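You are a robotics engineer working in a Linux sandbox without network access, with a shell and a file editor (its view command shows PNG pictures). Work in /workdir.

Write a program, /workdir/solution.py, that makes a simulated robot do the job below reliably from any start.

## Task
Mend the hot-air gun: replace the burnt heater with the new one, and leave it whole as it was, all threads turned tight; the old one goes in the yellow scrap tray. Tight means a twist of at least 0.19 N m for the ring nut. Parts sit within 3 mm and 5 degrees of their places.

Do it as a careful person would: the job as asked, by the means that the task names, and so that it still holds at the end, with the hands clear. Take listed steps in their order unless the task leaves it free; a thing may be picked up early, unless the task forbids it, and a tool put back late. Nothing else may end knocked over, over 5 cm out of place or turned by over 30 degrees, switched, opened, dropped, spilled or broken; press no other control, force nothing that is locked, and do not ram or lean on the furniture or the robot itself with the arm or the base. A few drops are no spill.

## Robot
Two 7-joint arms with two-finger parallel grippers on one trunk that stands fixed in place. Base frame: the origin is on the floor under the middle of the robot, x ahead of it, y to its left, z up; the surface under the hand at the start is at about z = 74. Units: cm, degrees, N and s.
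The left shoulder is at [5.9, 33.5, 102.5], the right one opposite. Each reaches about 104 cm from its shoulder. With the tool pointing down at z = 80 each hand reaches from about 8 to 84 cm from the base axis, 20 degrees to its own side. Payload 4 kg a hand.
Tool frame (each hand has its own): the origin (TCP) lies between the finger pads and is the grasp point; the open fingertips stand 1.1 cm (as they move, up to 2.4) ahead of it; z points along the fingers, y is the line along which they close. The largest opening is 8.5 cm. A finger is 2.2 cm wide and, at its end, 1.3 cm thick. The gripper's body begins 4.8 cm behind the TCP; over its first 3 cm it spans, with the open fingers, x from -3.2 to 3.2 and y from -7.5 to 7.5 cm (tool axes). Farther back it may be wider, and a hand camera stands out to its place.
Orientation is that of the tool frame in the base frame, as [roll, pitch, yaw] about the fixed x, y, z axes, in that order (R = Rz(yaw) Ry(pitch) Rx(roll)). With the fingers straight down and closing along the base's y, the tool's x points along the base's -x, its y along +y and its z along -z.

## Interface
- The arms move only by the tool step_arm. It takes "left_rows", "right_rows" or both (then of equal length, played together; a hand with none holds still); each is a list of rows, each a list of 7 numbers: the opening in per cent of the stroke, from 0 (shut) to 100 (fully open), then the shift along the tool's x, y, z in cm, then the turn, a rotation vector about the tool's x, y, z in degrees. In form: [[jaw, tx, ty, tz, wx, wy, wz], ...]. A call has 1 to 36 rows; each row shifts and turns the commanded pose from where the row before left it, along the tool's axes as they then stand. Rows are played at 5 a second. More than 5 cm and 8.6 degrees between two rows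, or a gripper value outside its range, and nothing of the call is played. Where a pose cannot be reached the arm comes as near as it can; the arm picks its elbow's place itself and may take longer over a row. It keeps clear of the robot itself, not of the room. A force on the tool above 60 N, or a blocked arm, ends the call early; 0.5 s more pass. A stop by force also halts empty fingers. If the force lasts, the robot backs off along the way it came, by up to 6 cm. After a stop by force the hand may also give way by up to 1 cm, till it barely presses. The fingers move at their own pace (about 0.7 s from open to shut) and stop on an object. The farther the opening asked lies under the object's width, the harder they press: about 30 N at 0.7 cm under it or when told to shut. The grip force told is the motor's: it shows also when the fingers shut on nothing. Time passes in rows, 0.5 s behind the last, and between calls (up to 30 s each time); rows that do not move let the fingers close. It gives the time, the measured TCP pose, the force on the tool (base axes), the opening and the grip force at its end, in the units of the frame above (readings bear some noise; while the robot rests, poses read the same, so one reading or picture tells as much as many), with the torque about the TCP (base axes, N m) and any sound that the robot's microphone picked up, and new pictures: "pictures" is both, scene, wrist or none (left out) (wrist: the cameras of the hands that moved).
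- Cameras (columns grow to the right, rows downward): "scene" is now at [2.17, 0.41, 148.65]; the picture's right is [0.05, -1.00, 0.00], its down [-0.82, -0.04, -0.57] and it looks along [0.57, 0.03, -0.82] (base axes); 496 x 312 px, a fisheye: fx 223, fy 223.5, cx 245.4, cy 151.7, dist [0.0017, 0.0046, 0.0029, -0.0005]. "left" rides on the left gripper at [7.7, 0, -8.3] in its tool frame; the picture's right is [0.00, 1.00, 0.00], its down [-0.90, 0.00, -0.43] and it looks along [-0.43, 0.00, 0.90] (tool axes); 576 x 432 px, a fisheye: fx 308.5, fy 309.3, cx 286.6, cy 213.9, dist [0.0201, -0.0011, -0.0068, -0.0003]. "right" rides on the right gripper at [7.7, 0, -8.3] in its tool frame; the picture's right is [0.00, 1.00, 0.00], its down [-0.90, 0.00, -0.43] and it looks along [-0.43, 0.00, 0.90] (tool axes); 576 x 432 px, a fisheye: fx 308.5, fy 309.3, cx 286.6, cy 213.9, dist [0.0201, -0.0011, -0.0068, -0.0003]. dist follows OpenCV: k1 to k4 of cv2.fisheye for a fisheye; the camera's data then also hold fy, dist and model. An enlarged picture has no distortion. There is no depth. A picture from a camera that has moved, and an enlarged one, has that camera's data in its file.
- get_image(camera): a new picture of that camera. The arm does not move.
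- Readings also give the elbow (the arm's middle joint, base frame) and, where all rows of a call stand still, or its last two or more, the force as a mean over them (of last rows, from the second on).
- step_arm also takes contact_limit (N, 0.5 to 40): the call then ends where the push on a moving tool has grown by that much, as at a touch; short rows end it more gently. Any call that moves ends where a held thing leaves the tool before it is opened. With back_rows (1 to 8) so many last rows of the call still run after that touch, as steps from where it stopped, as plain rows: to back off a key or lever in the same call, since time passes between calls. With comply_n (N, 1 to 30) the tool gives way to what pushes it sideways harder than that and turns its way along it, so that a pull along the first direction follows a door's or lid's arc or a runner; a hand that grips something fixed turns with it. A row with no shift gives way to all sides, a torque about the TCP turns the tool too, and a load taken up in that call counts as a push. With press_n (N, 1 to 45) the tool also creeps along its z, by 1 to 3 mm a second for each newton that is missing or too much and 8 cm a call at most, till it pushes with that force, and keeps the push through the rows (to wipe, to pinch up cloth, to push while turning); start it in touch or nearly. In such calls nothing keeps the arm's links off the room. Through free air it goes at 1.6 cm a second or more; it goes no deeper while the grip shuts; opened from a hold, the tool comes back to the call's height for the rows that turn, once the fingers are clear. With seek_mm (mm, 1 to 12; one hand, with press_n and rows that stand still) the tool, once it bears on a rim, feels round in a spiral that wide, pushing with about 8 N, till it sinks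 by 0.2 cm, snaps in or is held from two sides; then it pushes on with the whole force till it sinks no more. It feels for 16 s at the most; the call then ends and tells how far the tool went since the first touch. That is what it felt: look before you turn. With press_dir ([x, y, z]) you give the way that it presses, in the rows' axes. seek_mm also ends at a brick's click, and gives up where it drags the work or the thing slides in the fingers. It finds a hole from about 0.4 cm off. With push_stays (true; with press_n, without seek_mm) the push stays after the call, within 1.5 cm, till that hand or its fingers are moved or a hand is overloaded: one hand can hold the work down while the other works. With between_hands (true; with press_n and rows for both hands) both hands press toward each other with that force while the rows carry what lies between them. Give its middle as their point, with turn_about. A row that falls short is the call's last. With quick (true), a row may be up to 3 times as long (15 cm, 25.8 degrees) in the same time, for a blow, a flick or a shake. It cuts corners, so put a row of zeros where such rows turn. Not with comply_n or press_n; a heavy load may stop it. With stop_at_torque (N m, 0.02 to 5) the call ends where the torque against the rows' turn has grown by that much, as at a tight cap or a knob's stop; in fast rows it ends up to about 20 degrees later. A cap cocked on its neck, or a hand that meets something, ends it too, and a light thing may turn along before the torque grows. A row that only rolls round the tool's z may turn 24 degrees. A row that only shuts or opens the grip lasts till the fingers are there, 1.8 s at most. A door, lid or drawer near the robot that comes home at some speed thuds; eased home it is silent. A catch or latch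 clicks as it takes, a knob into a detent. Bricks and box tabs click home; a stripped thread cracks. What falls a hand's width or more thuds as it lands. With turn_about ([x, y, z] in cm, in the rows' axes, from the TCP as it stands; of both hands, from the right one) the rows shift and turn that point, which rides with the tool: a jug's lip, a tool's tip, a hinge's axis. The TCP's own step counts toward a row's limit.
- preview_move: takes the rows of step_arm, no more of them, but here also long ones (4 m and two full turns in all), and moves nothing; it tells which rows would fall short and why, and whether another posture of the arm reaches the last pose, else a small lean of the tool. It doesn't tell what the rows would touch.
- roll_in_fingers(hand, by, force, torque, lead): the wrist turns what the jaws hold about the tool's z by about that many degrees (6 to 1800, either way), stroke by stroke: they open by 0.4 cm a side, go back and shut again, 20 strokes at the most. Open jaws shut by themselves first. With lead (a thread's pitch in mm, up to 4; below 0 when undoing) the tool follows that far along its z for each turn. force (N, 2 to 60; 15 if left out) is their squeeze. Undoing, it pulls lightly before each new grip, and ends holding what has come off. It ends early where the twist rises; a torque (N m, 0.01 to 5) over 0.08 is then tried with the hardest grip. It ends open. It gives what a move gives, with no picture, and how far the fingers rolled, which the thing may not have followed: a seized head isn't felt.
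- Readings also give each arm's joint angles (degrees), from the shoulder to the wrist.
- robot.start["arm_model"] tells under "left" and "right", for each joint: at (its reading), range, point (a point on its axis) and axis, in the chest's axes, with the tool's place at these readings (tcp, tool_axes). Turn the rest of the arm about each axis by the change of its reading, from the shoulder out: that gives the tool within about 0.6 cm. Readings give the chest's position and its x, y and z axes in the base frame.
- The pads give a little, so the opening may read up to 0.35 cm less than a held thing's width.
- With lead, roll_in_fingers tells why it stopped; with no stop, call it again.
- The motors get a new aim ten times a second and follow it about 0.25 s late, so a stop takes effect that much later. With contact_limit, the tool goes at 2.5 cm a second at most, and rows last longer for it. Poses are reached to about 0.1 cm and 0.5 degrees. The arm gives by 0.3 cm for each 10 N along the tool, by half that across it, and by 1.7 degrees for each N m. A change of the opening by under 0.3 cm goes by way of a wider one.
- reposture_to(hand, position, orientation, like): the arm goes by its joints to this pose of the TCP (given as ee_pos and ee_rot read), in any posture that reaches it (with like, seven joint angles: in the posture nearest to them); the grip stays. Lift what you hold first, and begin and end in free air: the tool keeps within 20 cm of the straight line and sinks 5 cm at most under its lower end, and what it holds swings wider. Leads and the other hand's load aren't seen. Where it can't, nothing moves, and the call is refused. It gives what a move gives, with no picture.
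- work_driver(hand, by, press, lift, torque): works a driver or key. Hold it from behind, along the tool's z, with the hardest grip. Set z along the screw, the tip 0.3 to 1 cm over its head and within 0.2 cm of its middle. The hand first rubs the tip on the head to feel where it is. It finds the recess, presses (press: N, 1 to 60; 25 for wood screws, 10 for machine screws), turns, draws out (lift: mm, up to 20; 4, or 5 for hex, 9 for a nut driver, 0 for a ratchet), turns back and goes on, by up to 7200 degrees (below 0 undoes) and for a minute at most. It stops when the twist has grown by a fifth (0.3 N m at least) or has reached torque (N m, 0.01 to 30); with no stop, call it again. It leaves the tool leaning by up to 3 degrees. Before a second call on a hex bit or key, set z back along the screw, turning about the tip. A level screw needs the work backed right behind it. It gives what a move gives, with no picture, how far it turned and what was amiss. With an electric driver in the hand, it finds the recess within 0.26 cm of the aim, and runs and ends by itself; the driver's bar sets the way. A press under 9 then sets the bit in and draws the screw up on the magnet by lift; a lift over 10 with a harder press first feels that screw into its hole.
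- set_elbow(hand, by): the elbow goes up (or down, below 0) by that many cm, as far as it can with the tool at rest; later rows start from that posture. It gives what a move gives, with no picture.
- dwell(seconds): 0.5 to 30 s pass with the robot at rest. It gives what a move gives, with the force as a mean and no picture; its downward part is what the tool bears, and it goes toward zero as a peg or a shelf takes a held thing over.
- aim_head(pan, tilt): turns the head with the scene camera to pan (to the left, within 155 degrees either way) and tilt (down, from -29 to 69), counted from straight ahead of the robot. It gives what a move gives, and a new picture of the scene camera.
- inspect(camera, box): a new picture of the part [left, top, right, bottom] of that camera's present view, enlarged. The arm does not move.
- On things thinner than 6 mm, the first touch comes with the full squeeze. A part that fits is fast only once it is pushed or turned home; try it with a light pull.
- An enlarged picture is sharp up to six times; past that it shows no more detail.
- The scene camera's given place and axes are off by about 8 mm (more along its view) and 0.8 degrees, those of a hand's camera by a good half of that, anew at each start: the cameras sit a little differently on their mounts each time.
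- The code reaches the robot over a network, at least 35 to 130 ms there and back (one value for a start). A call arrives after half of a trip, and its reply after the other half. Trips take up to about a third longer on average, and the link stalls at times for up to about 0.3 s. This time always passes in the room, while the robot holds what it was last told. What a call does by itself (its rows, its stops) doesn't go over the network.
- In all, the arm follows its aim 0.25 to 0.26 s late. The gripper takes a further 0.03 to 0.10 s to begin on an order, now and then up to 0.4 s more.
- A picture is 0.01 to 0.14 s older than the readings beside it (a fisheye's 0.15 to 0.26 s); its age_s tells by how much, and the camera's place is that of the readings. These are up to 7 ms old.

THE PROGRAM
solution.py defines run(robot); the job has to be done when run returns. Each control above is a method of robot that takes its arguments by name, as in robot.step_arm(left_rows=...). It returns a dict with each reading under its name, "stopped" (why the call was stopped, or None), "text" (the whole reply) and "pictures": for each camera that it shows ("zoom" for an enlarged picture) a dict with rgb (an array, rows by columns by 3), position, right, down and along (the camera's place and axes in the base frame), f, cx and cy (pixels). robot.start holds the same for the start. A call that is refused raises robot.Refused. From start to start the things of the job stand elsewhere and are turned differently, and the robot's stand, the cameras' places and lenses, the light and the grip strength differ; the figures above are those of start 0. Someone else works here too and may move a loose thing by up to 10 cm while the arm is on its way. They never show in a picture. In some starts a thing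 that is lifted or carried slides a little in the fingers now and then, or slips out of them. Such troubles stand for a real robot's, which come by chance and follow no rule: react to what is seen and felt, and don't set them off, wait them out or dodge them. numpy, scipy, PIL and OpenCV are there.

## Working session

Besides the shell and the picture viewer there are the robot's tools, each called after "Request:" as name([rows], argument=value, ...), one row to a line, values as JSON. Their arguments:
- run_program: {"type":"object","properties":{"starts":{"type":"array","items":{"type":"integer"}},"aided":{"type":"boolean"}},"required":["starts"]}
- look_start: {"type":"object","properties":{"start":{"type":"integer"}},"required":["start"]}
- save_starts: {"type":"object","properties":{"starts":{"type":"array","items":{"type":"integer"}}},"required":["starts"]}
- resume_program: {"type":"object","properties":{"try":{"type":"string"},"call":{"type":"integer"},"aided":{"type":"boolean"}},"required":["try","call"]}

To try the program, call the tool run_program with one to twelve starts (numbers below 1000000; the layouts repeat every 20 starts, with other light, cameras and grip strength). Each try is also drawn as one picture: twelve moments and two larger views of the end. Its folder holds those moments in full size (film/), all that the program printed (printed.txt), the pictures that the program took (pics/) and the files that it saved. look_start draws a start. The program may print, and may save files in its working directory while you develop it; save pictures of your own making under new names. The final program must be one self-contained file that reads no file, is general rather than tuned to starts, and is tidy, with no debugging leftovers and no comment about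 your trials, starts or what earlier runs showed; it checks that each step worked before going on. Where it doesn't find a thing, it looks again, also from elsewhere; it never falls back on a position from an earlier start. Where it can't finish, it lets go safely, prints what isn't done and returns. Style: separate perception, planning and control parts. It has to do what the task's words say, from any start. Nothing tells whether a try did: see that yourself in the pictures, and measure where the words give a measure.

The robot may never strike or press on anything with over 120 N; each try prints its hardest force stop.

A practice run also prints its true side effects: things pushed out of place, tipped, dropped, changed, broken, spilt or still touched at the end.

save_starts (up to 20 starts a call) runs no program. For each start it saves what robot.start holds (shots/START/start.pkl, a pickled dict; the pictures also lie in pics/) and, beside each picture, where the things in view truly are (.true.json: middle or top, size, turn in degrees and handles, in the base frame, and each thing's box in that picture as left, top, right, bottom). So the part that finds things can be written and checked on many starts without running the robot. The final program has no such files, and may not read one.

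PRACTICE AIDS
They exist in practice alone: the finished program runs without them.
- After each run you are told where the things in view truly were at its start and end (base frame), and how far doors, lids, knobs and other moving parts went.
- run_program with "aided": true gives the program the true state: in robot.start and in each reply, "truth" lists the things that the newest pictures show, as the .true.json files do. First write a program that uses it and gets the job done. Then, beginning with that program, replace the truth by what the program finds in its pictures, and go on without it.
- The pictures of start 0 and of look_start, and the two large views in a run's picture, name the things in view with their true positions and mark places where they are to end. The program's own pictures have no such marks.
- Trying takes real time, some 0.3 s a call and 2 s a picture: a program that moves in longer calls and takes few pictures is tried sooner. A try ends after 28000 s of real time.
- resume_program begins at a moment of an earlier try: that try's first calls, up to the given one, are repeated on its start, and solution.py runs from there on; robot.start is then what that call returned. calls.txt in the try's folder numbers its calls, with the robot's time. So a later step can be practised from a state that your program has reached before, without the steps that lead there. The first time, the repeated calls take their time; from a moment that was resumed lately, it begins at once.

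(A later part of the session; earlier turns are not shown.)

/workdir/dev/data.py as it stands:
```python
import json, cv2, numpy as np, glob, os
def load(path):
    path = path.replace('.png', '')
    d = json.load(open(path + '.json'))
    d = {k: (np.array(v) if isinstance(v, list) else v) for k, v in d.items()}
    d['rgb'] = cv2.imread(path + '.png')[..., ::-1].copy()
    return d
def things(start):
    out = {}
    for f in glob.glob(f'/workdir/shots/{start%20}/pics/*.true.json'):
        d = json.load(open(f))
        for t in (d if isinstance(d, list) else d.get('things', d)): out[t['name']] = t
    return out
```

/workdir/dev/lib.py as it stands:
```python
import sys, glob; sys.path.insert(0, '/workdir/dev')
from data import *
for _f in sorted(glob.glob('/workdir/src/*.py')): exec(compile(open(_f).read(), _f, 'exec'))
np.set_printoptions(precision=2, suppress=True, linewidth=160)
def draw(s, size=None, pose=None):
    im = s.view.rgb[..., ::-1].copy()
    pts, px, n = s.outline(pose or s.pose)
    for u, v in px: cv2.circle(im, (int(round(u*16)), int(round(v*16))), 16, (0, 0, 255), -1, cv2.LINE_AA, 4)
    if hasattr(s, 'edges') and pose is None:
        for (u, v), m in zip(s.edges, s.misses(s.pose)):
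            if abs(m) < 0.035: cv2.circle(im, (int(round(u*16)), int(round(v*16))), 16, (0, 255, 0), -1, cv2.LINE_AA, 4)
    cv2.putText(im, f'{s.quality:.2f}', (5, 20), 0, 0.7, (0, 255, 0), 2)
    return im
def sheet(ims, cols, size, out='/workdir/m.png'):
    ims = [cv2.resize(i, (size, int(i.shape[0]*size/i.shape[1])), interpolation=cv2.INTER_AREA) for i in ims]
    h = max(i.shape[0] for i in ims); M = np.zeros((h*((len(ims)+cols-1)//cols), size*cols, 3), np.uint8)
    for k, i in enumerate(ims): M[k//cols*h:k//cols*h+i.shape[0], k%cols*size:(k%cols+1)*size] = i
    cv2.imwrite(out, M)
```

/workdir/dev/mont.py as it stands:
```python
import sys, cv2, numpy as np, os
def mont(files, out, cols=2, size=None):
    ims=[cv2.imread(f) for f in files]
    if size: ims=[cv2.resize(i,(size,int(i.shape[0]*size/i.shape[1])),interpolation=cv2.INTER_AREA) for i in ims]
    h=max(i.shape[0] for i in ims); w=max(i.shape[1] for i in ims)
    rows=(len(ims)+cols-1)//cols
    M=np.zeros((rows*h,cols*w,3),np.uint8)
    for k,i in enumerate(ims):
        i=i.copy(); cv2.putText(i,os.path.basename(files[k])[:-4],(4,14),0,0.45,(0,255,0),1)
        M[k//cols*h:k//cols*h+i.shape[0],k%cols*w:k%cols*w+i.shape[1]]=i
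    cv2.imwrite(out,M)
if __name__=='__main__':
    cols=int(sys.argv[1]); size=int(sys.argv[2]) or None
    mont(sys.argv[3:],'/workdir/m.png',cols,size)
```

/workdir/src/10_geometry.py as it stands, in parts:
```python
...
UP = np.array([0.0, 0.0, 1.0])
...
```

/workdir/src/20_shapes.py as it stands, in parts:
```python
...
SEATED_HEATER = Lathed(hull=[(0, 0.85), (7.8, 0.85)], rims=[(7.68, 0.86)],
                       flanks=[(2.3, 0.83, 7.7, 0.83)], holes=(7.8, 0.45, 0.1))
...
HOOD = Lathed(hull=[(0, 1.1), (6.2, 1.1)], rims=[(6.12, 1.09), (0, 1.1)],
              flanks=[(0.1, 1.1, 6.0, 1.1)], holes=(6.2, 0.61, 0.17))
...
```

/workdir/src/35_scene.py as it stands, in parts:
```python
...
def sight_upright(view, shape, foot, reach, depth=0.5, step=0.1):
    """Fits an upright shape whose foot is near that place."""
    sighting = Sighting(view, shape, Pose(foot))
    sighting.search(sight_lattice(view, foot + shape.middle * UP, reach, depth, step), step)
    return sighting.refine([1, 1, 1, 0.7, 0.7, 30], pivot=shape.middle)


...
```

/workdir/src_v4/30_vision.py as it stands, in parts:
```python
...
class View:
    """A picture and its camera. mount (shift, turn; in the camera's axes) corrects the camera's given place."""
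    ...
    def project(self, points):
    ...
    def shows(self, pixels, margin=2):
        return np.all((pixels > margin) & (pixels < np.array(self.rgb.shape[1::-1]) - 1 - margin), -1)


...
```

Request:
run_program(starts=[86,87,88,89,90,91,92,93,94,95,96,97])

```text
start 86: the program ran to its end; ended at 527 s after 254 calls; force stops 0; side effects: none; picture: runs/038_start86/film.png
truly, at the start (base frame, cm): new heater middle [50.3, 14.5, 79.2], turned -90.0 degrees; steel barrel middle [58.3, 2.5, 92.4], turned -90.0 degrees; air nozzle middle [58.3, 2.5, 97.0], turned -90.0 degrees; ring nut middle [58.3, 2.5, 89.0], turned -90.0 degrees; scrap yellow top [43.6, 6.9, 75.3], turned 22.0 degrees; hot-air gun handle middle [58.3, 2.5, 82.0], turned -90.0 degrees; yellow scrap tray middle [43.6, 6.9, 76.1], turned 22.0 degrees; hot-air gun board middle [57.3, 2.5, 76.5], turned -90.0 degrees
truly, at the end (base frame, cm): new heater middle [58.2, 2.5, 90.7], turned -91.0 degrees; mica hood middle [58.2, 2.5, 91.7], turned -86.0 degrees; steel barrel middle [58.3, 2.5, 92.4], turned -93.0 degrees; heat shield ring middle [58.3, 2.4, 89.3], turned -100.0 degrees; air nozzle middle [58.3, 2.5, 97.0], turned -93.0 degrees; ring nut middle [58.3, 2.5, 89.0], turned 29.0 degrees; burnt heater middle [43.2, 7.3, 76.1], turned -68.0 degrees; scrap yellow top [43.6, 6.9, 75.3], turned 22.0 degrees; hot-air gun handle middle [58.3, 2.5, 82.0], turned -92.0 degrees; yellow scrap tray middle [43.6, 6.9, 76.1], turned 22.0 degrees; hot-air gun board middle [57.3, 2.5, 76.5], turned -90.0 degrees
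The gun is mended.

start 87: the program ran to its end; ended at 521 s after 249 calls; force stops 0; side effects: none; picture: runs/038_start87/film.png
truly, at the start (base frame, cm): new heater middle [40.3, 14.5, 79.2], turned -90.0 degrees; steel barrel middle [48.3, 2.5, 92.4], turned -90.0 degrees; air nozzle middle [48.3, 2.5, 97.0], turned -90.0 degrees; ring nut middle [48.3, 2.5, 89.0], turned -90.0 degrees; scrap yellow top [56.9, 2.9, 75.3], turned 104.0 degrees; hot-air gun handle middle [48.3, 2.5, 82.0], turned -90.0 degrees; hot-air gun board middle [47.3, 2.5, 76.5], turned -90.0 degrees
truly, at the end (base frame, cm): steel barrel middle [48.2, 2.5, 92.4], turned -92.0 degrees; heat shield ring middle [48.2, 2.5, 89.3], turned -77.0 degrees; air nozzle middle [48.2, 2.5, 97.0], turned -92.0 degrees; ring nut middle [48.3, 2.5, 89.0], turned 21.0 degrees; burnt heater middle [55.0, 2.5, 76.1], turned 20.0 degrees; scrap yellow top [56.9, 2.9, 75.3], turned 104.0 degrees; hot-air gun handle middle [48.3, 2.5, 82.0], turned -92.0 degrees; hot-air gun board middle [47.3, 2.5, 76.5], turned -90.0 degrees; yellow scrap tray middle [56.9, 2.9, 76.1], turned 104.0 degrees
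The gun is mended.

start 88: the program ran to its end; ended at 530 s after 263 calls; force stops 0; side effects: none; picture: runs/038_start88/film.png
truly, at the start (base frame, cm): new heater middle [45.3, 4.5, 79.2], turned -90.0 degrees; steel barrel middle [53.3, -7.5, 92.4], turned -90.0 degrees; air nozzle middle [53.3, -7.5, 97.0], turned -90.0 degrees; ring nut middle [53.3, -7.5, 89.0], turned -90.0 degrees; scrap yellow top [42.5, -5.4, 75.3], turned 80.0 degrees; hot-air gun handle middle [53.3, -7.5, 82.0], turned -90.0 degrees; yellow scrap tray middle [42.5, -5.4, 76.1], turned 80.0 degrees; hot-air gun board middle [52.3, -7.5, 76.5], turned -90.0 degrees
truly, at the end (base frame, cm): new heater middle [53.3, -7.5, 90.7], turned -93.0 degrees; mica hood middle [53.3, -7.6, 91.7], turned -89.0 degrees; steel barrel middle [53.3, -7.5, 92.4], turned -92.0 degrees; heat shield ring middle [53.3, -7.5, 89.3], turned -92.0 degrees; air nozzle middle [53.3, -7.5, 97.0], turned -92.0 degrees; ring nut middle [53.3, -7.5, 89.0], turned 10.0 degrees; burnt heater middle [42.1, -5.1, 76.1], turned -11.0 degrees; scrap yellow top [42.5, -5.4, 75.3], turned 80.0 degrees; hot-air gun handle middle [53.3, -7.5, 82.0], turned -91.0 degrees; hot-air gun leaflet middle [77.6, 6.5, 87.3], turned -90.0 degrees; yellow scrap tray middle [42.5, -5.4, 76.1], turned 80.0 degrees; hot-air gun board middle [52.3, -7.5, 76.5], turned -90.0 degrees
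The gun is mended.

start 89: the program ran to its end; ended at 543 s after 257 calls; force stops 0; side effects: none; picture: runs/038_start89/film.png
truly, at the start (base frame, cm): new heater middle [45.3, 9.5, 79.2], turned -90.0 degrees; steel barrel middle [53.3, -2.5, 92.4], turned -90.0 degrees; air nozzle middle [53.3, -2.5, 97.0], turned -90.0 degrees; ring nut middle [53.3, -2.5, 89.0], turned -90.0 degrees; scrap yellow top [62.8, 0.5, 75.3], turned -84.0 degrees; hot-air gun handle middle [53.3, -2.5, 82.0], turned -90.0 degrees; hot-air gun board middle [52.3, -2.5, 76.5], turned -90.0 degrees; yellow scrap tray middle [62.8, 0.5, 76.1], turned -84.0 degrees
truly, at the end (base frame, cm): new heater middle [53.3, -2.5, 90.7], turned -94.0 degrees; mica hood middle [53.4, -2.5, 91.7], turned -89.0 degrees; steel barrel middle [53.4, -2.5, 92.4], turned -90.0 degrees; heat shield ring middle [53.4, -2.6, 89.3], turned -90.0 degrees; air nozzle middle [53.4, -2.5, 97.0], turned -90.0 degrees; ring nut middle [53.3, -2.5, 89.0], turned 29.0 degrees; burnt heater middle [62.8, 0.5, 76.2], turned -173.0 degrees; scrap yellow top [62.8, 0.5, 75.3], turned -84.0 degrees; hot-air gun handle middle [53.3, -2.5, 82.0], turned -92.0 degrees; yellow scrap tray middle [62.8, 0.5, 76.1], turned -84.0 degrees; hot-air gun board middle [52.3, -2.5, 76.5], turned -90.0 degrees; hot-air gun leaflet middle [83.6, 21.6, 87.3], turned -96.0 degrees
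The gun is mended.

start 90: the program ran to its end; ended at 483 s after 254 calls; force stops 0; side effects: none; picture: runs/038_start90/film.png
truly, at the start (base frame, cm): new heater middle [45.3, 14.5, 79.2], turned -90.0 degrees; steel barrel middle [53.3, 2.5, 92.4], turned -90.0 degrees; air nozzle middle [53.3, 2.5, 97.0], turned -90.0 degrees; ring nut middle [53.3, 2.5, 89.0], turned -90.0 degrees; scrap yellow top [44.7, -10.3, 75.3], turned -90.0 degrees; hot-air gun handle middle [53.3, 2.5, 82.0], turned -90.0 degrees; yellow scrap tray middle [44.7, -10.3, 76.1], turned -90.0 degrees; hot-air gun board middle [52.3, 2.5, 76.5], turned -90.0 degrees
truly, at the end (base frame, cm): new heater middle [53.3, 2.5, 90.7], turned -90.0 degrees; steel barrel middle [53.3, 2.5, 92.4], turned -85.0 degrees; heat shield ring middle [53.3, 2.5, 89.3], turned -88.0 degrees; air nozzle middle [53.3, 2.5, 97.0], turned -85.0 degrees; ring nut middle [53.3, 2.5, 89.0], turned 32.0 degrees; burnt heater middle [44.8, -10.5, 76.2], turned 2.0 degrees; scrap yellow top [44.7, -10.3, 75.3], turned -90.0 degrees; hot-air gun handle middle [53.3, 2.5, 82.0], turned -91.0 degrees; hot-air gun board middle [52.3, 2.5, 76.5], turned -90.0 degrees; hot-air gun leaflet middle [84.4, 19.5, 87.3], turned -97.0 degrees
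The gun is mended.

start 91: the program ran to its end; ended at 504 s after 249 calls; force stops 0; side effects: none; picture: runs/038_start91/film.png
truly, at the start (base frame, cm): new heater middle [45.3, 14.5, 79.2], turned -90.0 degrees; steel barrel middle [53.3, 2.5, 92.4], turned -90.0 degrees; air nozzle middle [53.3, 2.5, 97.0], turned -90.0 degrees; ring nut middle [53.3, 2.5, 89.0], turned -90.0 degrees; scrap yellow top [44.7, -10.3, 75.3], turned -90.0 degrees; hot-air gun handle middle [53.3, 2.5, 82.0], turned -90.0 degrees; yellow scrap tray middle [44.7, -10.3, 76.1], turned -90.0 degrees
truly, at the end (base frame, cm): new heater middle [53.3, 2.5, 90.7], turned -85.0 degrees; steel barrel middle [53.3, 2.5, 92.4], turned -90.0 degrees; heat shield ring middle [53.3, 2.5, 89.3], turned -90.0 degrees; air nozzle middle [53.3, 2.5, 97.0], turned -90.0 degrees; ring nut middle [53.3, 2.5, 89.0], turned 27.0 degrees; burnt heater middle [44.6, -10.3, 76.2], turned 1.0 degrees; scrap yellow top [44.7, -10.3, 75.3], turned -90.0 degrees; hot-air gun handle middle [53.3, 2.5, 82.0], turned -92.0 degrees; hot-air gun board middle [52.3, 2.5, 76.5], turned -90.0 degrees; hot-air gun leaflet middle [82.3, 16.2, 87.3], turned -97.0 degrees
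The gun is mended.

start 92: the program ran to its end; ended at 544 s after 279 calls; force stops 0; side effects: none; picture: runs/038_start92/film.png
truly, at the start (base frame, cm): new heater middle [40.3, 14.5, 79.2], turned -90.0 degrees; steel barrel middle [48.3, 2.5, 92.4], turned -90.0 degrees; air nozzle middle [48.3, 2.5, 97.0], turned -90.0 degrees; ring nut middle [48.3, 2.5, 89.0], turned -90.0 degrees; scrap yellow top [56.4, -0.1, 75.3], turned -83.0 degrees; hot-air gun handle middle [48.3, 2.5, 82.0], turned -90.0 degrees; hot-air gun board middle [47.3, 2.5, 76.5], turned -90.0 degrees; yellow scrap tray middle [56.4, -0.1, 76.1], turned -83.0 degrees
truly, at the end (base frame, cm): mica hood middle [48.3, 2.4, 91.7], turned -88.0 degrees; steel barrel middle [48.3, 2.5, 92.4], turned -88.0 degrees; heat shield ring middle [48.3, 2.5, 89.3], turned -82.0 degrees; air nozzle middle [48.3, 2.5, 97.0], turned -88.0 degrees; ring nut middle [48.3, 2.5, 89.0], turned -3.0 degrees; burnt heater middle [56.6, -0.8, 76.2], turned 8.0 degrees; scrap yellow top [56.4, -0.1, 75.3], turned -83.0 degrees; hot-air gun handle middle [48.3, 2.5, 82.0], turned -92.0 degrees; hot-air gun board middle [47.3, 2.5, 76.5], turned -90.0 degrees; hot-air gun leaflet middle [74.6, 27.5, 87.3], turned -89.0 degrees; yellow scrap tray middle [56.4, -0.1, 76.1], turned -83.0 degrees
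The gun is mended.

start 93: the program ran to its end; ended at 531 s after 270 calls; force stops 0; side effects: none; picture: runs/038_start93/film.png
truly, at the start (base frame, cm): new heater middle [50.3, 14.5, 79.2], turned -90.0 degrees; steel barrel middle [58.3, 2.5, 92.4], turned -90.0 degrees; air nozzle middle [58.3, 2.5, 97.0], turned -90.0 degrees; ring nut middle [58.3, 2.5, 89.0], turned -90.0 degrees; scrap yellow top [47.2, 1.7, 75.3], turned -51.0 degrees; hot-air gun handle middle [58.3, 2.5, 82.0], turned -90.0 degrees; yellow scrap tray middle [47.2, 1.7, 76.1], turned -51.0 degrees; hot-air gun board middle [57.3, 2.5, 76.5], turned -90.0 degrees
truly, at the end (base frame, cm): new heater middle [58.3, 2.5, 90.7], turned -89.0 degrees; mica hood middle [58.4, 2.5, 91.7], turned -86.0 degrees; steel barrel middle [58.3, 2.5, 92.5], turned -88.0 degrees; heat shield ring middle [58.4, 2.5, 89.3], turned -87.0 degrees; air nozzle middle [58.3, 2.5, 97.0], turned -88.0 degrees; ring nut middle [58.3, 2.5, 89.0], turned 8.0 degrees; burnt heater middle [47.4, 1.6, 76.1], turned 37.0 degrees; scrap yellow top [47.2, 1.7, 75.3], turned -51.0 degrees; hot-air gun handle middle [58.3, 2.5, 82.0], turned -92.0 degrees; hot-air gun board middle [57.3, 2.5, 76.5], turned -90.0 degrees; yellow scrap tray middle [47.2, 1.7, 76.1], turned -51.0 degrees; hot-air gun leaflet middle [84.5, 27.5, 87.3], turned -87.0 degrees
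The gun is mended.

start 94: the program ran to its end; ended at 521 s after 250 calls; force stops 0; side effects: none; picture: runs/038_start94/film.png
truly, at the start (base frame, cm): new heater middle [45.3, 4.5, 79.2], turned -90.0 degrees; steel barrel middle [53.3, -7.5, 92.4], turned -90.0 degrees; air nozzle middle [53.3, -7.5, 97.0], turned -90.0 degrees; ring nut middle [53.3, -7.5, 89.0], turned -90.0 degrees; scrap yellow top [62.7, -8.3, 75.3], turned 100.0 degrees; hot-air gun handle middle [53.3, -7.5, 82.0], turned -90.0 degrees
truly, at the end (base frame, cm): new heater middle [53.3, -7.5, 90.7], turned -93.0 degrees; mica hood middle [53.3, -7.5, 91.7], turned -91.0 degrees; steel barrel middle [53.3, -7.5, 92.4], turned -90.0 degrees; heat shield ring middle [53.3, -7.6, 89.3], turned -76.0 degrees; air nozzle middle [53.3, -7.5, 97.0], turned -90.0 degrees; ring nut middle [53.3, -7.5, 89.0], turned 26.0 degrees; burnt heater middle [61.0, -8.0, 76.2], turned 10.0 degrees; scrap yellow top [62.7, -8.3, 75.3], turned 100.0 degrees; hot-air gun handle middle [53.3, -7.5, 82.0], turned -92.0 degrees; hot-air gun board middle [52.3, -7.5, 76.5], turned -90.0 degrees; yellow scrap tray middle [62.7, -8.3, 76.1], turned 100.0 degrees
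The gun is mended.

start 95: the program ran to its end; ended at 519 s after 267 calls; force stops 0; side effects: none; picture: runs/038_start95/film.png
truly, at the start (base frame, cm): new heater middle [40.3, 14.5, 79.2], turned -90.0 degrees; steel barrel middle [48.3, 2.5, 92.4], turned -90.0 degrees; air nozzle middle [48.3, 2.5, 97.0], turned -90.0 degrees; ring nut middle [48.3, 2.5, 89.0], turned -90.0 degrees; scrap yellow top [39.7, -10.3, 75.3], turned -90.0 degrees; yellow scrap tray middle [39.7, -10.3, 76.1], turned -90.0 degrees; hot-air gun handle middle [48.3, 2.5, 82.0], turned -90.0 degrees
truly, at the end (base frame, cm): new heater middle [48.3, 2.5, 90.7], turned -93.0 degrees; mica hood middle [48.4, 2.5, 91.7], turned -88.0 degrees; steel barrel middle [48.3, 2.5, 92.4], turned -89.0 degrees; heat shield ring middle [48.3, 2.5, 89.3], turned -80.0 degrees; air nozzle middle [48.3, 2.5, 97.0], turned -89.0 degrees; ring nut middle [48.3, 2.5, 89.0], turned 23.0 degrees; burnt heater middle [39.9, -10.3, 76.2], turned 1.0 degrees; scrap yellow top [39.7, -10.3, 75.3], turned -90.0 degrees; hot-air gun handle middle [48.3, 2.5, 82.0], turned -92.0 degrees; hot-air gun board middle [47.3, 2.5, 76.5], turned -90.0 degrees; hot-air gun leaflet middle [78.1, 28.8, 87.3], turned -97.0 degrees
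The gun is mended.

start 96: the program ran to its end; ended at 519 s after 250 calls; force stops 0; side effects: none; picture: runs/038_start96/film.png
truly, at the start (base frame, cm): new heater middle [45.3, 4.5, 79.2], turned -90.0 degrees; steel barrel middle [53.3, -7.5, 92.4], turned -90.0 degrees; air nozzle middle [53.3, -7.5, 97.0], turned -90.0 degrees; ring nut middle [53.3, -7.5, 89.0], turned -90.0 degrees; scrap yellow top [42.2, -8.8, 75.3], turned 113.0 degrees
truly, at the end (base frame, cm): mica hood middle [53.3, -7.5, 91.7], turned -86.0 degrees; steel barrel middle [53.4, -7.5, 92.4], turned -89.0 degrees; heat shield ring middle [53.4, -7.5, 89.3], turned -89.0 degrees; air nozzle middle [53.4, -7.5, 97.0], turned -89.0 degrees; ring nut middle [53.3, -7.5, 89.0], turned 31.0 degrees; burnt heater middle [42.1, -8.6, 76.2], turned 24.0 degrees; scrap yellow top [42.2, -8.8, 75.3], turned 113.0 degrees; hot-air gun handle middle [53.3, -7.5, 82.0], turned -92.0 degrees; hot-air gun board middle [52.3, -7.5, 76.5], turned -90.0 degrees; yellow scrap tray middle [42.2, -8.8, 76.1], turned 113.0 degrees; hot-air gun leaflet middle [85.5, 5.4, 87.3], turned -87.0 degrees
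The gun is mended.

start 97: the program ran to its end; ended at 529 s after 262 calls; force stops 0; side effects: none; picture: runs/038_start97/film.png
truly, at the start (base frame, cm): new heater middle [50.3, 14.5, 79.2], turned -90.0 degrees; steel barrel middle [58.3, 2.5, 92.4], turned -90.0 degrees; air nozzle middle [58.3, 2.5, 97.0], turned -90.0 degrees; ring nut middle [58.3, 2.5, 89.0], turned -90.0 degrees; scrap yellow top [45.8, 6.8, 75.3], turned -14.0 degrees; yellow scrap tray middle [45.8, 6.8, 76.1], turned -14.0 degrees; hot-air gun handle middle [58.3, 2.5, 82.0], turned -90.0 degrees
truly, at the end (base frame, cm): new heater middle [58.3, 2.4, 90.7], turned -93.0 degrees; mica hood middle [58.3, 2.4, 91.7], turned -85.0 degrees; steel barrel middle [58.4, 2.4, 92.4], turned -91.0 degrees; heat shield ring middle [58.3, 2.4, 89.3], turned -97.0 degrees; air nozzle middle [58.4, 2.4, 97.0], turned -91.0 degrees; ring nut middle [58.3, 2.4, 89.0], turned 15.0 degrees; burnt heater middle [45.6, 6.9, 76.2], turned -104.0 degrees; scrap yellow top [45.8, 6.8, 75.3], turned -14.0 degrees; hot-air gun handle middle [58.3, 2.4, 82.0], turned -92.0 degrees; yellow scrap tray middle [45.8, 6.8, 76.1], turned -14.0 degrees; hot-air gun board middle [57.3, 2.5, 76.5], turned -90.0 degrees; hot-air gun leaflet middle [87.9, 29.0, 87.3], turned -77.0 degrees
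The gun is mended.
```

View /workdir/runs/038_start87/film.png

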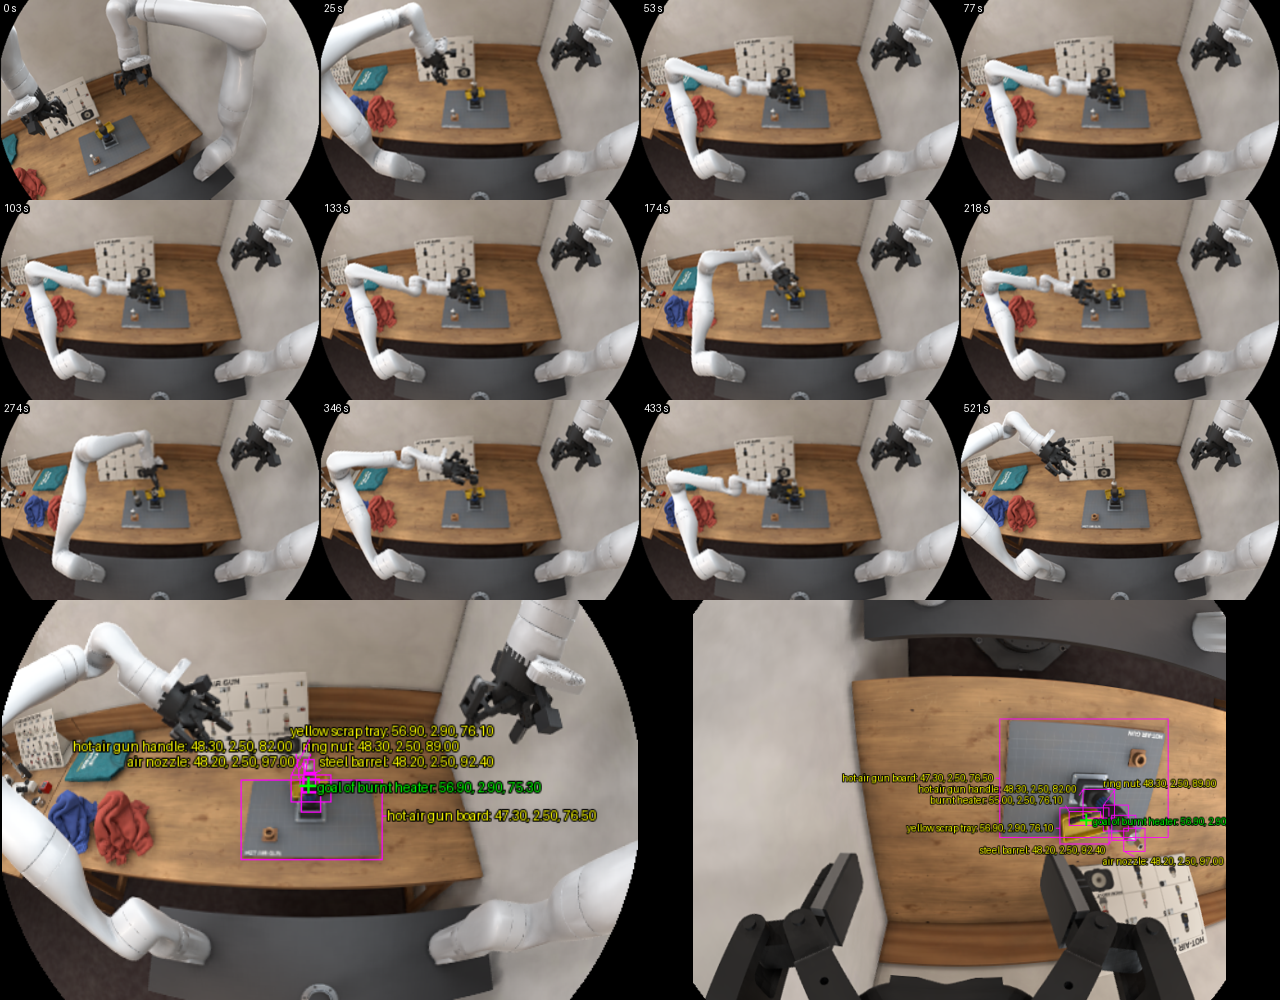

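```bash
cd /workdir && ls runs/038_start87/film runs/038_start87/pics | head -90; cat runs/038_start87/printed.txt; cat dev/pic.py
```

```text
runs/038_start87/film:
00_0s.png
01_25s.png
02_53s.png
03_77s.png
04_103s.png
05_133s.png
06_174s.png
07_218s.png
08_274s.png
09_346s.png
10_433s.png
11_521s.png

runs/038_start87/pics:
000_left.json
000_left.png
000_right.json
000_right.png
000_scene.json
000_scene.png
002_scene.json
002_scene.png
003_zoom.json
003_zoom.png
004_zoom.json
004_zoom.png
008_left.json
008_left.png
009_zoom.json
009_zoom.png
012_left.json
012_left.png
013_zoom.json
013_zoom.png
015_left.json
015_left.png
016_zoom.json
016_zoom.png
020_zoom.json
020_zoom.png
022_zoom.json
022_zoom.png
023_zoom.json
023_zoom.png
025_zoom.json
025_zoom.png
028_zoom.json
028_zoom.png
029_zoom.json
029_zoom.png
104_zoom.json
104_zoom.png
105_zoom.json
105_zoom.png
108_zoom.json
108_zoom.png
111_zoom.json
111_zoom.png
113_zoom.json
113_zoom.png
115_zoom.json
115_zoom.png
117_zoom.json
117_zoom.png
118_zoom.json
118_zoom.png
121_zoom.json
121_zoom.png
127_zoom.json
127_zoom.png
129_zoom.json
129_zoom.png
130_zoom.json
130_zoom.png
135_zoom.json
135_zoom.png
136_zoom.json
136_zoom.png
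138_zoom.json
138_zoom.png
145_zoom.json
145_zoom.png
147_zoom.json
147_zoom.png
148_zoom.json
148_zoom.png
153_zoom.json
153_zoom.png
154_zoom.json
The gun is mended.
import sys, glob, subprocess
def pics(d):
    calls = [l.split()[-1] for l in open(d + '/calls.txt')]
    files = sorted(f for f in glob.glob(d + '/pics/*.png') if not f.split('/')[-1].startswith('000'))
    return dict(zip([i + 1 for i, c in enumerate(calls) if c in ('inspect', 'get_image', 'aim_head')], files))
if __name__ == '__main__':
    from mont import mont
    files = []
    for a in sys.argv[3:]:
        d, ns = a.split(':'); P = pics('/workdir/runs/' + d)
        files += [P[int(n)] for n in ns.split(',')]
    mont(files, '/workdir/m.png', int(sys.argv[1]), int(sys.argv[2]))
```

```bash
cd /workdir/dev && cat > t_end.py <<'EOF'
from lib import *
import re
from mont import mont
out = []
for st in (87, 90, 91, 92, 96):
    d = f'/workdir/runs/038_start{st}/pics/'
    G = np.array([*things(st % 20)['ring nut']['centre'][:2], 88.6])
    zs = [f for f in sorted(glob.glob(d + '*zoom.png')) if load(f)['position'][2] < 125]
    best = {}
    for f in zs[len(zs) // 2:]:
        v = View(load(f))
        if not v.shows(v.project(G + 3 * UP), 10): continue
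        for name, shape, foot in (('heater', SEATED_HEATER, G - 1.8 * UP), ('hood', HOOD, G)):
            s = sight_upright(v, shape, foot, 1.0, depth=1.2)
            if s.quality > 0.85 and np.linalg.norm(s.pose.p - foot) < 1.0: best[name] = f
    print(st, {k: v.split('/')[-1] for k, v in best.items()}, zs[-1].split('/')[-1])
    wide = sorted(glob.glob(d + '*left.png'))[-1]
    out += [wide, best['heater'], best['hood'], zs[-1]]
mont(out, '/workdir/m.png', 4, 260)
EOF
python3 t_end.py
```

```text
87 {'heater': '186_zoom.png', 'hood': '205_zoom.png'} 289_zoom.png
90 {'heater': '186_zoom.png', 'hood': '204_zoom.png'} 293_zoom.png
91 {'heater': '186_zoom.png', 'hood': '205_zoom.png'} 288_zoom.png
92 {'heater': '202_zoom.png', 'hood': '220_zoom.png'} 321_zoom.png
96 {'heater': '187_zoom.png', 'hood': '205_zoom.png'} 291_zoom.png
```

View /workdir/m.png

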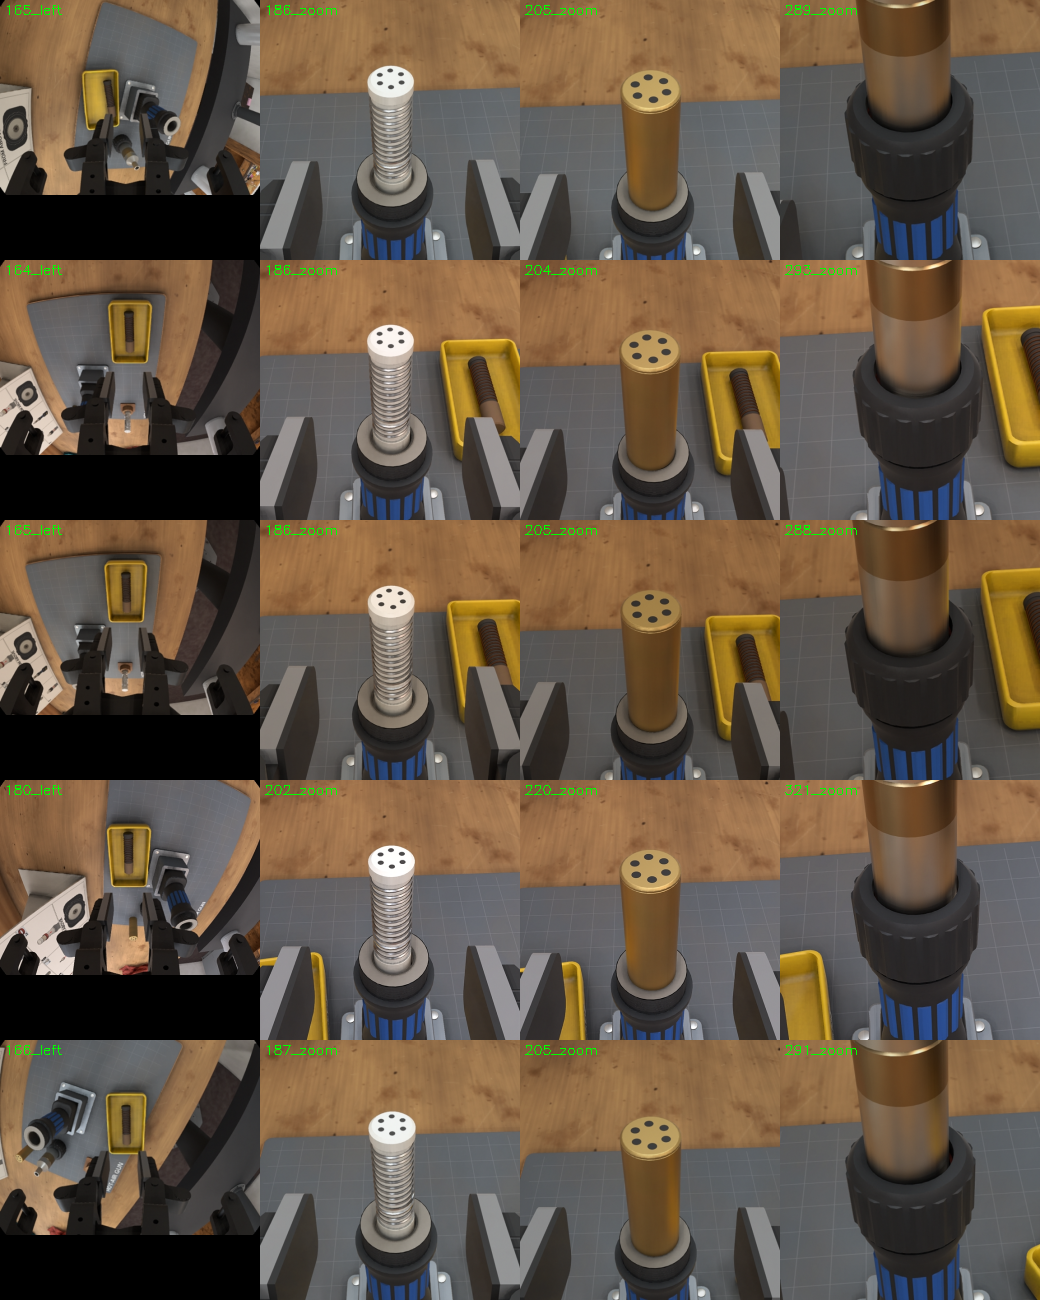

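Request:
run_program(starts=[98,99,100,101,102,123,104,105,106,107,108,109])

```text
start 98: the program ran to its end; ended at 582 s after 280 calls; force stops 0; side effects: none; picture: runs/039_start98/film.png
truly, at the start (base frame, cm): new heater middle [40.3, 9.5, 79.2], turned -90.0 degrees; steel barrel middle [48.3, -2.5, 92.4], turned -90.0 degrees; air nozzle middle [48.3, -2.5, 97.0], turned -90.0 degrees; ring nut middle [48.3, -2.5, 89.0], turned -90.0 degrees; scrap yellow top [49.7, 9.1, 75.3], turned -178.0 degrees; hot-air gun handle middle [48.3, -2.5, 82.0], turned -90.0 degrees
truly, at the end (base frame, cm): new heater middle [48.3, -2.5, 90.7], turned -93.0 degrees; mica hood middle [48.4, -2.5, 91.7], turned -85.0 degrees; steel barrel middle [48.4, -2.5, 92.4], turned -86.0 degrees; heat shield ring middle [48.4, -2.5, 89.3], turned -86.0 degrees; air nozzle middle [48.4, -2.5, 97.0], turned -86.0 degrees; ring nut middle [48.3, -2.5, 89.0], turned 8.0 degrees; burnt heater middle [49.8, 8.9, 76.2], turned 92.0 degrees; scrap yellow top [49.7, 9.1, 75.3], turned -178.0 degrees; hot-air gun handle middle [48.3, -2.5, 82.0], turned -92.0 degrees; yellow scrap tray middle [49.7, 9.1, 76.1], turned -178.0 degrees; hot-air gun board middle [47.3, -2.5, 76.5], turned -90.0 degrees; hot-air gun leaflet middle [75.7, 18.1, 87.3], turned -97.0 degrees
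The gun is mended.

start 99: the program ran to its end; ended at 553 s after 250 calls; force stops 0; side effects: none; picture: runs/039_start99/film.png
truly, at the start (base frame, cm): new heater middle [50.3, 14.5, 79.2], turned -90.0 degrees; steel barrel middle [58.3, 2.5, 92.4], turned -90.0 degrees; air nozzle middle [58.3, 2.5, 97.0], turned -90.0 degrees; ring nut middle [58.3, 2.5, 89.0], turned -90.0 degrees; scrap yellow top [61.9, 12.4, 75.3], turned -8.0 degrees; hot-air gun handle middle [58.3, 2.5, 82.0], turned -90.0 degrees
truly, at the end (base frame, cm): new heater middle [58.3, 2.5, 90.7], turned -92.0 degrees; mica hood middle [58.4, 2.5, 91.7], turned -88.0 degrees; steel barrel middle [58.3, 2.5, 92.4], turned -91.0 degrees; heat shield ring middle [58.3, 2.5, 89.3], turned -91.0 degrees; air nozzle middle [58.3, 2.5, 97.0], turned -91.0 degrees; ring nut middle [58.3, 2.5, 89.0], turned 28.0 degrees; burnt heater middle [61.8, 12.3, 76.2], turned 82.0 degrees; scrap yellow top [61.9, 12.4, 75.3], turned -8.0 degrees; hot-air gun handle middle [58.3, 2.5, 82.0], turned -92.0 degrees; yellow scrap tray middle [61.9, 12.4, 76.1], turned -8.0 degrees; hot-air gun board middle [57.3, 2.5, 76.5], turned -90.0 degrees; hot-air gun leaflet middle [89.8, 22.3, 87.3], turned -94.0 degrees
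The gun is mended.

start 100: the program ran to its end; ended at 505 s after 272 calls; force stops 0; side effects: none; picture: runs/039_start100/film.png
truly, at the start (base frame, cm): new heater middle [45.3, 9.5, 79.2], turned -90.0 degrees; steel barrel middle [53.3, -2.5, 92.4], turned -90.0 degrees; air nozzle middle [53.3, -2.5, 97.0], turned -90.0 degrees; ring nut middle [53.3, -2.5, 89.0], turned -90.0 degrees; scrap yellow top [40.4, -0.2, 75.3], turned -38.0 degrees; hot-air gun handle middle [53.3, -2.5, 82.0], turned -90.0 degrees; yellow scrap tray middle [40.4, -0.2, 76.1], turned -38.0 degrees; hot-air gun board middle [52.3, -2.5, 76.5], turned -90.0 degrees
truly, at the end (base frame, cm): new heater middle [53.3, -2.5, 90.7], turned -90.0 degrees; mica hood middle [53.3, -2.5, 91.7], turned -90.0 degrees; steel barrel middle [53.4, -2.5, 92.4], turned -91.0 degrees; heat shield ring middle [53.3, -2.5, 89.3], turned -99.0 degrees; air nozzle middle [53.4, -2.5, 97.0], turned -91.0 degrees; ring nut middle [53.3, -2.5, 89.0], turned 30.0 degrees; burnt heater middle [40.3, 0.0, 76.2], turned 52.0 degrees; scrap yellow top [40.4, -0.2, 75.3], turned -38.0 degrees; hot-air gun handle middle [53.3, -2.5, 82.0], turned -92.0 degrees; yellow scrap tray middle [40.4, -0.2, 76.1], turned -38.0 degrees; hot-air gun board middle [52.3, -2.5, 76.5], turned -90.0 degrees; hot-air gun leaflet middle [82.0, 16.4, 87.3], turned -83.0 degrees
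The gun is mended.

start 101: the program ran to its end; ended at 548 s after 282 calls; force stops 0; side effects: none; picture: runs/039_start101/film.png
truly, at the start (base frame, cm): new heater middle [40.3, 9.5, 79.2], turned -90.0 degrees; steel barrel middle [48.3, -2.5, 92.4], turned -90.0 degrees; air nozzle middle [48.3, -2.5, 97.0], turned -90.0 degrees; ring nut middle [48.3, -2.5, 89.0], turned -90.0 degrees; scrap yellow top [39.7, -15.3, 75.3], turned -90.0 degrees; hot-air gun handle middle [48.3, -2.5, 82.0], turned -90.0 degrees; yellow scrap tray middle [39.7, -15.3, 76.1], turned -90.0 degrees
truly, at the end (base frame, cm): mica hood middle [48.4, -2.6, 91.7], turned -82.0 degrees; steel barrel middle [48.3, -2.5, 92.4], turned -84.0 degrees; heat shield ring middle [48.4, -2.6, 89.3], turned -80.0 degrees; air nozzle middle [48.3, -2.5, 97.0], turned -84.0 degrees; ring nut middle [48.3, -2.5, 89.0], turned 8.0 degrees; burnt heater middle [39.9, -15.4, 76.2], turned -179.0 degrees; scrap yellow top [39.7, -15.3, 75.3], turned -90.0 degrees; hot-air gun handle middle [48.3, -2.5, 82.0], turned -91.0 degrees; hot-air gun board middle [47.3, -2.5, 76.5], turned -90.0 degrees; hot-air gun leaflet middle [76.5, 12.2, 87.3], turned -83.0 degrees
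The gun is mended.

start 102: the program ran to its end; ended at 511 s after 250 calls; force stops 0; side effects: none; picture: runs/039_start102/film.png
truly, at the start (base frame, cm): new heater middle [45.3, 4.5, 79.2], turned -90.0 degrees; steel barrel middle [53.3, -7.5, 92.4], turned -90.0 degrees; air nozzle middle [53.3, -7.5, 97.0], turned -90.0 degrees; ring nut middle [53.3, -7.5, 89.0], turned -90.0 degrees; scrap yellow top [42.3, -5.9, 75.3], turned -176.0 degrees; hot-air gun handle middle [53.3, -7.5, 82.0], turned -90.0 degrees
truly, at the end (base frame, cm): new heater middle [53.3, -7.5, 90.7], turned -92.0 degrees; steel barrel middle [53.3, -7.5, 92.4], turned -91.0 degrees; heat shield ring middle [53.3, -7.5, 89.3], turned -91.0 degrees; air nozzle middle [53.3, -7.5, 97.0], turned -91.0 degrees; ring nut middle [53.3, -7.5, 89.0], turned 33.0 degrees; burnt heater middle [42.4, -6.1, 76.2], turned -85.0 degrees; scrap yellow top [42.3, -5.9, 75.3], turned -176.0 degrees; hot-air gun handle middle [53.3, -7.5, 82.0], turned -92.0 degrees; yellow scrap tray middle [42.3, -5.9, 76.1], turned -176.0 degrees; hot-air gun board middle [52.3, -7.5, 76.5], turned -90.0 degrees; hot-air gun leaflet middle [82.5, 8.5, 87.3], turned -86.0 degrees
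The gun is mended.

start 123: the program ran to its end; ended at 485 s after 246 calls; force stops 0; side effects: none; picture: runs/039_start123/film.png
truly, at the start (base frame, cm): new heater middle [45.3, 14.5, 79.2], turned -90.0 degrees; steel barrel middle [53.3, 2.5, 92.4], turned -90.0 degrees; air nozzle middle [53.3, 2.5, 97.0], turned -90.0 degrees; ring nut middle [53.3, 2.5, 89.0], turned -90.0 degrees; scrap yellow top [44.7, -10.3, 75.3], turned -90.0 degrees; hot-air gun handle middle [53.3, 2.5, 82.0], turned -90.0 degrees; yellow scrap tray middle [44.7, -10.3, 76.1], turned -90.0 degrees; hot-air gun board middle [52.3, 2.5, 76.5], turned -90.0 degrees
truly, at the end (base frame, cm): new heater middle [53.3, 2.5, 90.7], turned -92.0 degrees; steel barrel middle [53.4, 2.5, 92.4], turned -90.0 degrees; heat shield ring middle [53.4, 2.5, 89.3], turned -89.0 degrees; air nozzle middle [53.4, 2.5, 97.0], turned -90.0 degrees; ring nut middle [53.3, 2.5, 89.0], turned 29.0 degrees; burnt heater middle [45.1, -10.5, 76.1], turned -179.0 degrees; scrap yellow top [44.7, -10.3, 75.3], turned -90.0 degrees; hot-air gun handle middle [53.3, 2.5, 82.0], turned -92.0 degrees; hot-air gun board middle [52.3, 2.5, 76.5], turned -90.0 degrees; hot-air gun leaflet middle [82.3, 29.3, 87.3], turned -80.0 degrees
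The gun is mended.

start 104: the program ran to its end; ended at 518 s after 250 calls; force stops 0; side effects: none; picture: runs/039_start104/film.png
truly, at the start (base frame, cm): new heater middle [55.3, 9.5, 79.2], turned -90.0 degrees; steel barrel middle [63.3, -2.5, 92.4], turned -90.0 degrees; air nozzle middle [63.3, -2.5, 97.0], turned -90.0 degrees; ring nut middle [63.3, -2.5, 89.0], turned -90.0 degrees; scrap yellow top [54.7, -15.3, 75.3], turned -90.0 degrees; hot-air gun handle middle [63.3, -2.5, 82.0], turned -90.0 degrees; yellow scrap tray middle [54.7, -15.3, 76.1], turned -90.0 degrees
truly, at the end (base frame, cm): steel barrel middle [63.3, -2.5, 92.4], turned -92.0 degrees; heat shield ring middle [63.3, -2.5, 89.3], turned -99.0 degrees; air nozzle middle [63.3, -2.5, 97.0], turned -92.0 degrees; ring nut middle [63.3, -2.5, 89.0], turned 29.0 degrees; burnt heater middle [54.4, -15.3, 76.1], turned 1.0 degrees; scrap yellow top [54.7, -15.3, 75.3], turned -90.0 degrees; hot-air gun handle middle [63.3, -2.5, 82.0], turned -92.0 degrees; hot-air gun board middle [62.3, -2.5, 76.5], turned -90.0 degrees; hot-air gun leaflet middle [91.3, 19.1, 87.3], turned -89.0 degrees
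The gun is mended.

start 105: the program ran to its end; ended at 543 s after 268 calls; force stops 0; side effects: none; picture: runs/039_start105/film.png
truly, at the start (base frame, cm): new heater middle [45.3, 4.5, 79.2], turned -90.0 degrees; steel barrel middle [53.3, -7.5, 92.4], turned -90.0 degrees; air nozzle middle [53.3, -7.5, 97.0], turned -90.0 degrees; ring nut middle [53.3, -7.5, 89.0], turned -90.0 degrees; scrap yellow top [62.2, -6.7, 75.3], turned 82.0 degrees
truly, at the end (base frame, cm): new heater middle [53.3, -7.5, 90.7], turned -86.0 degrees; mica hood middle [53.4, -7.5, 91.7], turned -85.0 degrees; steel barrel middle [53.4, -7.5, 92.4], turned -86.0 degrees; heat shield ring middle [53.4, -7.5, 89.3], turned -86.0 degrees; air nozzle middle [53.4, -7.5, 97.0], turned -86.0 degrees; ring nut middle [53.3, -7.5, 89.0], turned 31.0 degrees; burnt heater middle [62.3, -6.0, 76.2], turned 172.0 degrees; scrap yellow top [62.2, -6.7, 75.3], turned 82.0 degrees; hot-air gun handle middle [53.3, -7.5, 82.0], turned -92.0 degrees; hot-air gun board middle [52.3, -7.5, 76.5], turned -90.0 degrees; yellow scrap tray middle [62.2, -6.7, 76.1], turned 82.0 degrees; hot-air gun leaflet middle [84.2, 16.3, 87.3], turned -100.0 degrees
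The gun is mended.

start 106: the program ran to its end; ended at 583 s after 281 calls; force stops 0; side effects: none; picture: runs/039_start106/film.png
truly, at the start (base frame, cm): new heater middle [50.3, 14.5, 79.2], turned -90.0 degrees; steel barrel middle [58.3, 2.5, 92.4], turned -90.0 degrees; air nozzle middle [58.3, 2.5, 97.0], turned -90.0 degrees; ring nut middle [58.3, 2.5, 89.0], turned -90.0 degrees; scrap yellow top [43.6, 6.9, 75.3], turned 22.0 degrees; hot-air gun handle middle [58.3, 2.5, 82.0], turned -90.0 degrees; yellow scrap tray middle [43.6, 6.9, 76.1], turned 22.0 degrees; hot-air gun board middle [57.3, 2.5, 76.5], turned -90.0 degrees
truly, at the end (base frame, cm): new heater middle [58.3, 2.5, 90.7], turned -92.0 degrees; mica hood middle [58.3, 2.5, 91.7], turned -76.0 degrees; steel barrel middle [58.3, 2.5, 92.4], turned -82.0 degrees; heat shield ring middle [58.3, 2.5, 89.3], turned -80.0 degrees; air nozzle middle [58.3, 2.5, 97.0], turned -82.0 degrees; ring nut middle [58.2, 2.5, 89.0], turned -173.0 degrees; burnt heater middle [43.6, 6.8, 76.2], turned -67.0 degrees; scrap yellow top [43.5, 6.9, 75.3], turned 22.0 degrees; hot-air gun handle middle [58.2, 2.5, 82.0], turned -92.0 degrees; yellow scrap tray middle [43.5, 6.9, 76.1], turned 22.0 degrees; hot-air gun board middle [57.2, 2.5, 76.5], turned -90.0 degrees
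The gun is mended.

start 107: the program ran to its end; ended at 519 s after 256 calls; force stops 0; side effects: none; picture: runs/039_start107/film.png
truly, at the start (base frame, cm): new heater middle [40.3, 14.5, 79.2], turned -90.0 degrees; steel barrel middle [48.3, 2.5, 92.4], turned -90.0 degrees; air nozzle middle [48.3, 2.5, 97.0], turned -90.0 degrees; ring nut middle [48.3, 2.5, 89.0], turned -90.0 degrees; scrap yellow top [56.9, 2.9, 75.3], turned 104.0 degrees; hot-air gun handle middle [48.3, 2.5, 82.0], turned -90.0 degrees
truly, at the end (base frame, cm): new heater middle [48.4, 2.5, 90.7], turned -90.0 degrees; mica hood middle [48.4, 2.5, 91.7], turned -82.0 degrees; steel barrel middle [48.4, 2.5, 92.4], turned -88.0 degrees; heat shield ring middle [48.4, 2.5, 89.3], turned -74.0 degrees; air nozzle middle [48.4, 2.5, 97.0], turned -88.0 degrees; ring nut middle [48.3, 2.5, 89.0], turned 28.0 degrees; burnt heater middle [54.6, 2.5, 76.1], turned 14.0 degrees; scrap yellow top [56.9, 2.9, 75.3], turned 104.0 degrees; hot-air gun handle middle [48.3, 2.5, 82.0], turned -92.0 degrees; hot-air gun board middle [47.3, 2.5, 76.5], turned -90.0 degrees; yellow scrap tray middle [56.9, 2.9, 76.1], turned 104.0 degrees; hot-air gun leaflet middle [80.7, 24.4, 87.3], turned -88.0 degrees
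The gun is mended.

start 108: the program ran to its end; ended at 520 s after 258 calls; force stops 0; side effects: none; picture: runs/039_start108/film.png
truly, at the start (base frame, cm): new heater middle [45.3, 4.5, 79.2], turned -90.0 degrees; steel barrel middle [53.3, -7.5, 92.4], turned -90.0 degrees; air nozzle middle [53.3, -7.5, 97.0], turned -90.0 degrees; ring nut middle [53.3, -7.5, 89.0], turned -90.0 degrees; scrap yellow top [42.5, -5.4, 75.3], turned 80.0 degrees; hot-air gun handle middle [53.3, -7.5, 82.0], turned -90.0 degrees; yellow scrap tray middle [42.5, -5.4, 76.1], turned 80.0 degrees; hot-air gun board middle [52.3, -7.5, 76.5], turned -90.0 degrees
truly, at the end (base frame, cm): new heater middle [53.3, -7.5, 90.7], turned -94.0 degrees; mica hood middle [53.4, -7.5, 91.7], turned -87.0 degrees; steel barrel middle [53.4, -7.5, 92.4], turned -89.0 degrees; heat shield ring middle [53.4, -7.5, 89.3], turned -89.0 degrees; air nozzle middle [53.4, -7.5, 97.0], turned -89.0 degrees; ring nut middle [53.3, -7.5, 89.0], turned 3.0 degrees; burnt heater middle [42.5, -5.4, 76.2], turned -9.0 degrees; scrap yellow top [42.5, -5.4, 75.3], turned 80.0 degrees; hot-air gun handle middle [53.3, -7.5, 82.0], turned -92.0 degrees; hot-air gun leaflet middle [77.6, 6.5, 87.3], turned -90.0 degrees; yellow scrap tray middle [42.5, -5.4, 76.1], turned 80.0 degrees; hot-air gun board middle [52.3, -7.5, 76.5], turned -90.0 degrees
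The gun is mended.

start 109: the program ran to its end; ended at 544 s after 258 calls; force stops 0; side effects: none; picture: runs/039_start109/film.png
truly, at the start (base frame, cm): new heater middle [45.3, 9.5, 79.2], turned -90.0 degrees; steel barrel middle [53.3, -2.5, 92.4], turned -90.0 degrees; air nozzle middle [53.3, -2.5, 97.0], turned -90.0 degrees; ring nut middle [53.3, -2.5, 89.0], turned -90.0 degrees; scrap yellow top [62.8, 0.5, 75.3], turned -84.0 degrees; hot-air gun handle middle [53.3, -2.5, 82.0], turned -90.0 degrees; hot-air gun board middle [52.3, -2.5, 76.5], turned -90.0 degrees; yellow scrap tray middle [62.8, 0.5, 76.1], turned -84.0 degrees
truly, at the end (base frame, cm): new heater middle [53.3, -2.5, 90.7], turned -93.0 degrees; mica hood middle [53.3, -2.5, 91.7], turned -80.0 degrees; steel barrel middle [53.3, -2.5, 92.4], turned -92.0 degrees; heat shield ring middle [53.3, -2.5, 89.3], turned -78.0 degrees; air nozzle middle [53.3, -2.5, 97.0], turned -92.0 degrees; ring nut middle [53.3, -2.5, 89.0], turned 29.0 degrees; burnt heater middle [62.7, 0.4, 76.2], turned 7.0 degrees; scrap yellow top [62.8, 0.5, 75.3], turned -84.0 degrees; hot-air gun handle middle [53.3, -2.5, 82.0], turned -92.0 degrees; yellow scrap tray middle [62.8, 0.5, 76.1], turned -84.0 degrees; hot-air gun board middle [52.3, -2.5, 76.5], turned -90.0 degrees; hot-air gun leaflet middle [83.6, 21.7, 87.3], turned -96.0 degrees
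The gun is mended.
```

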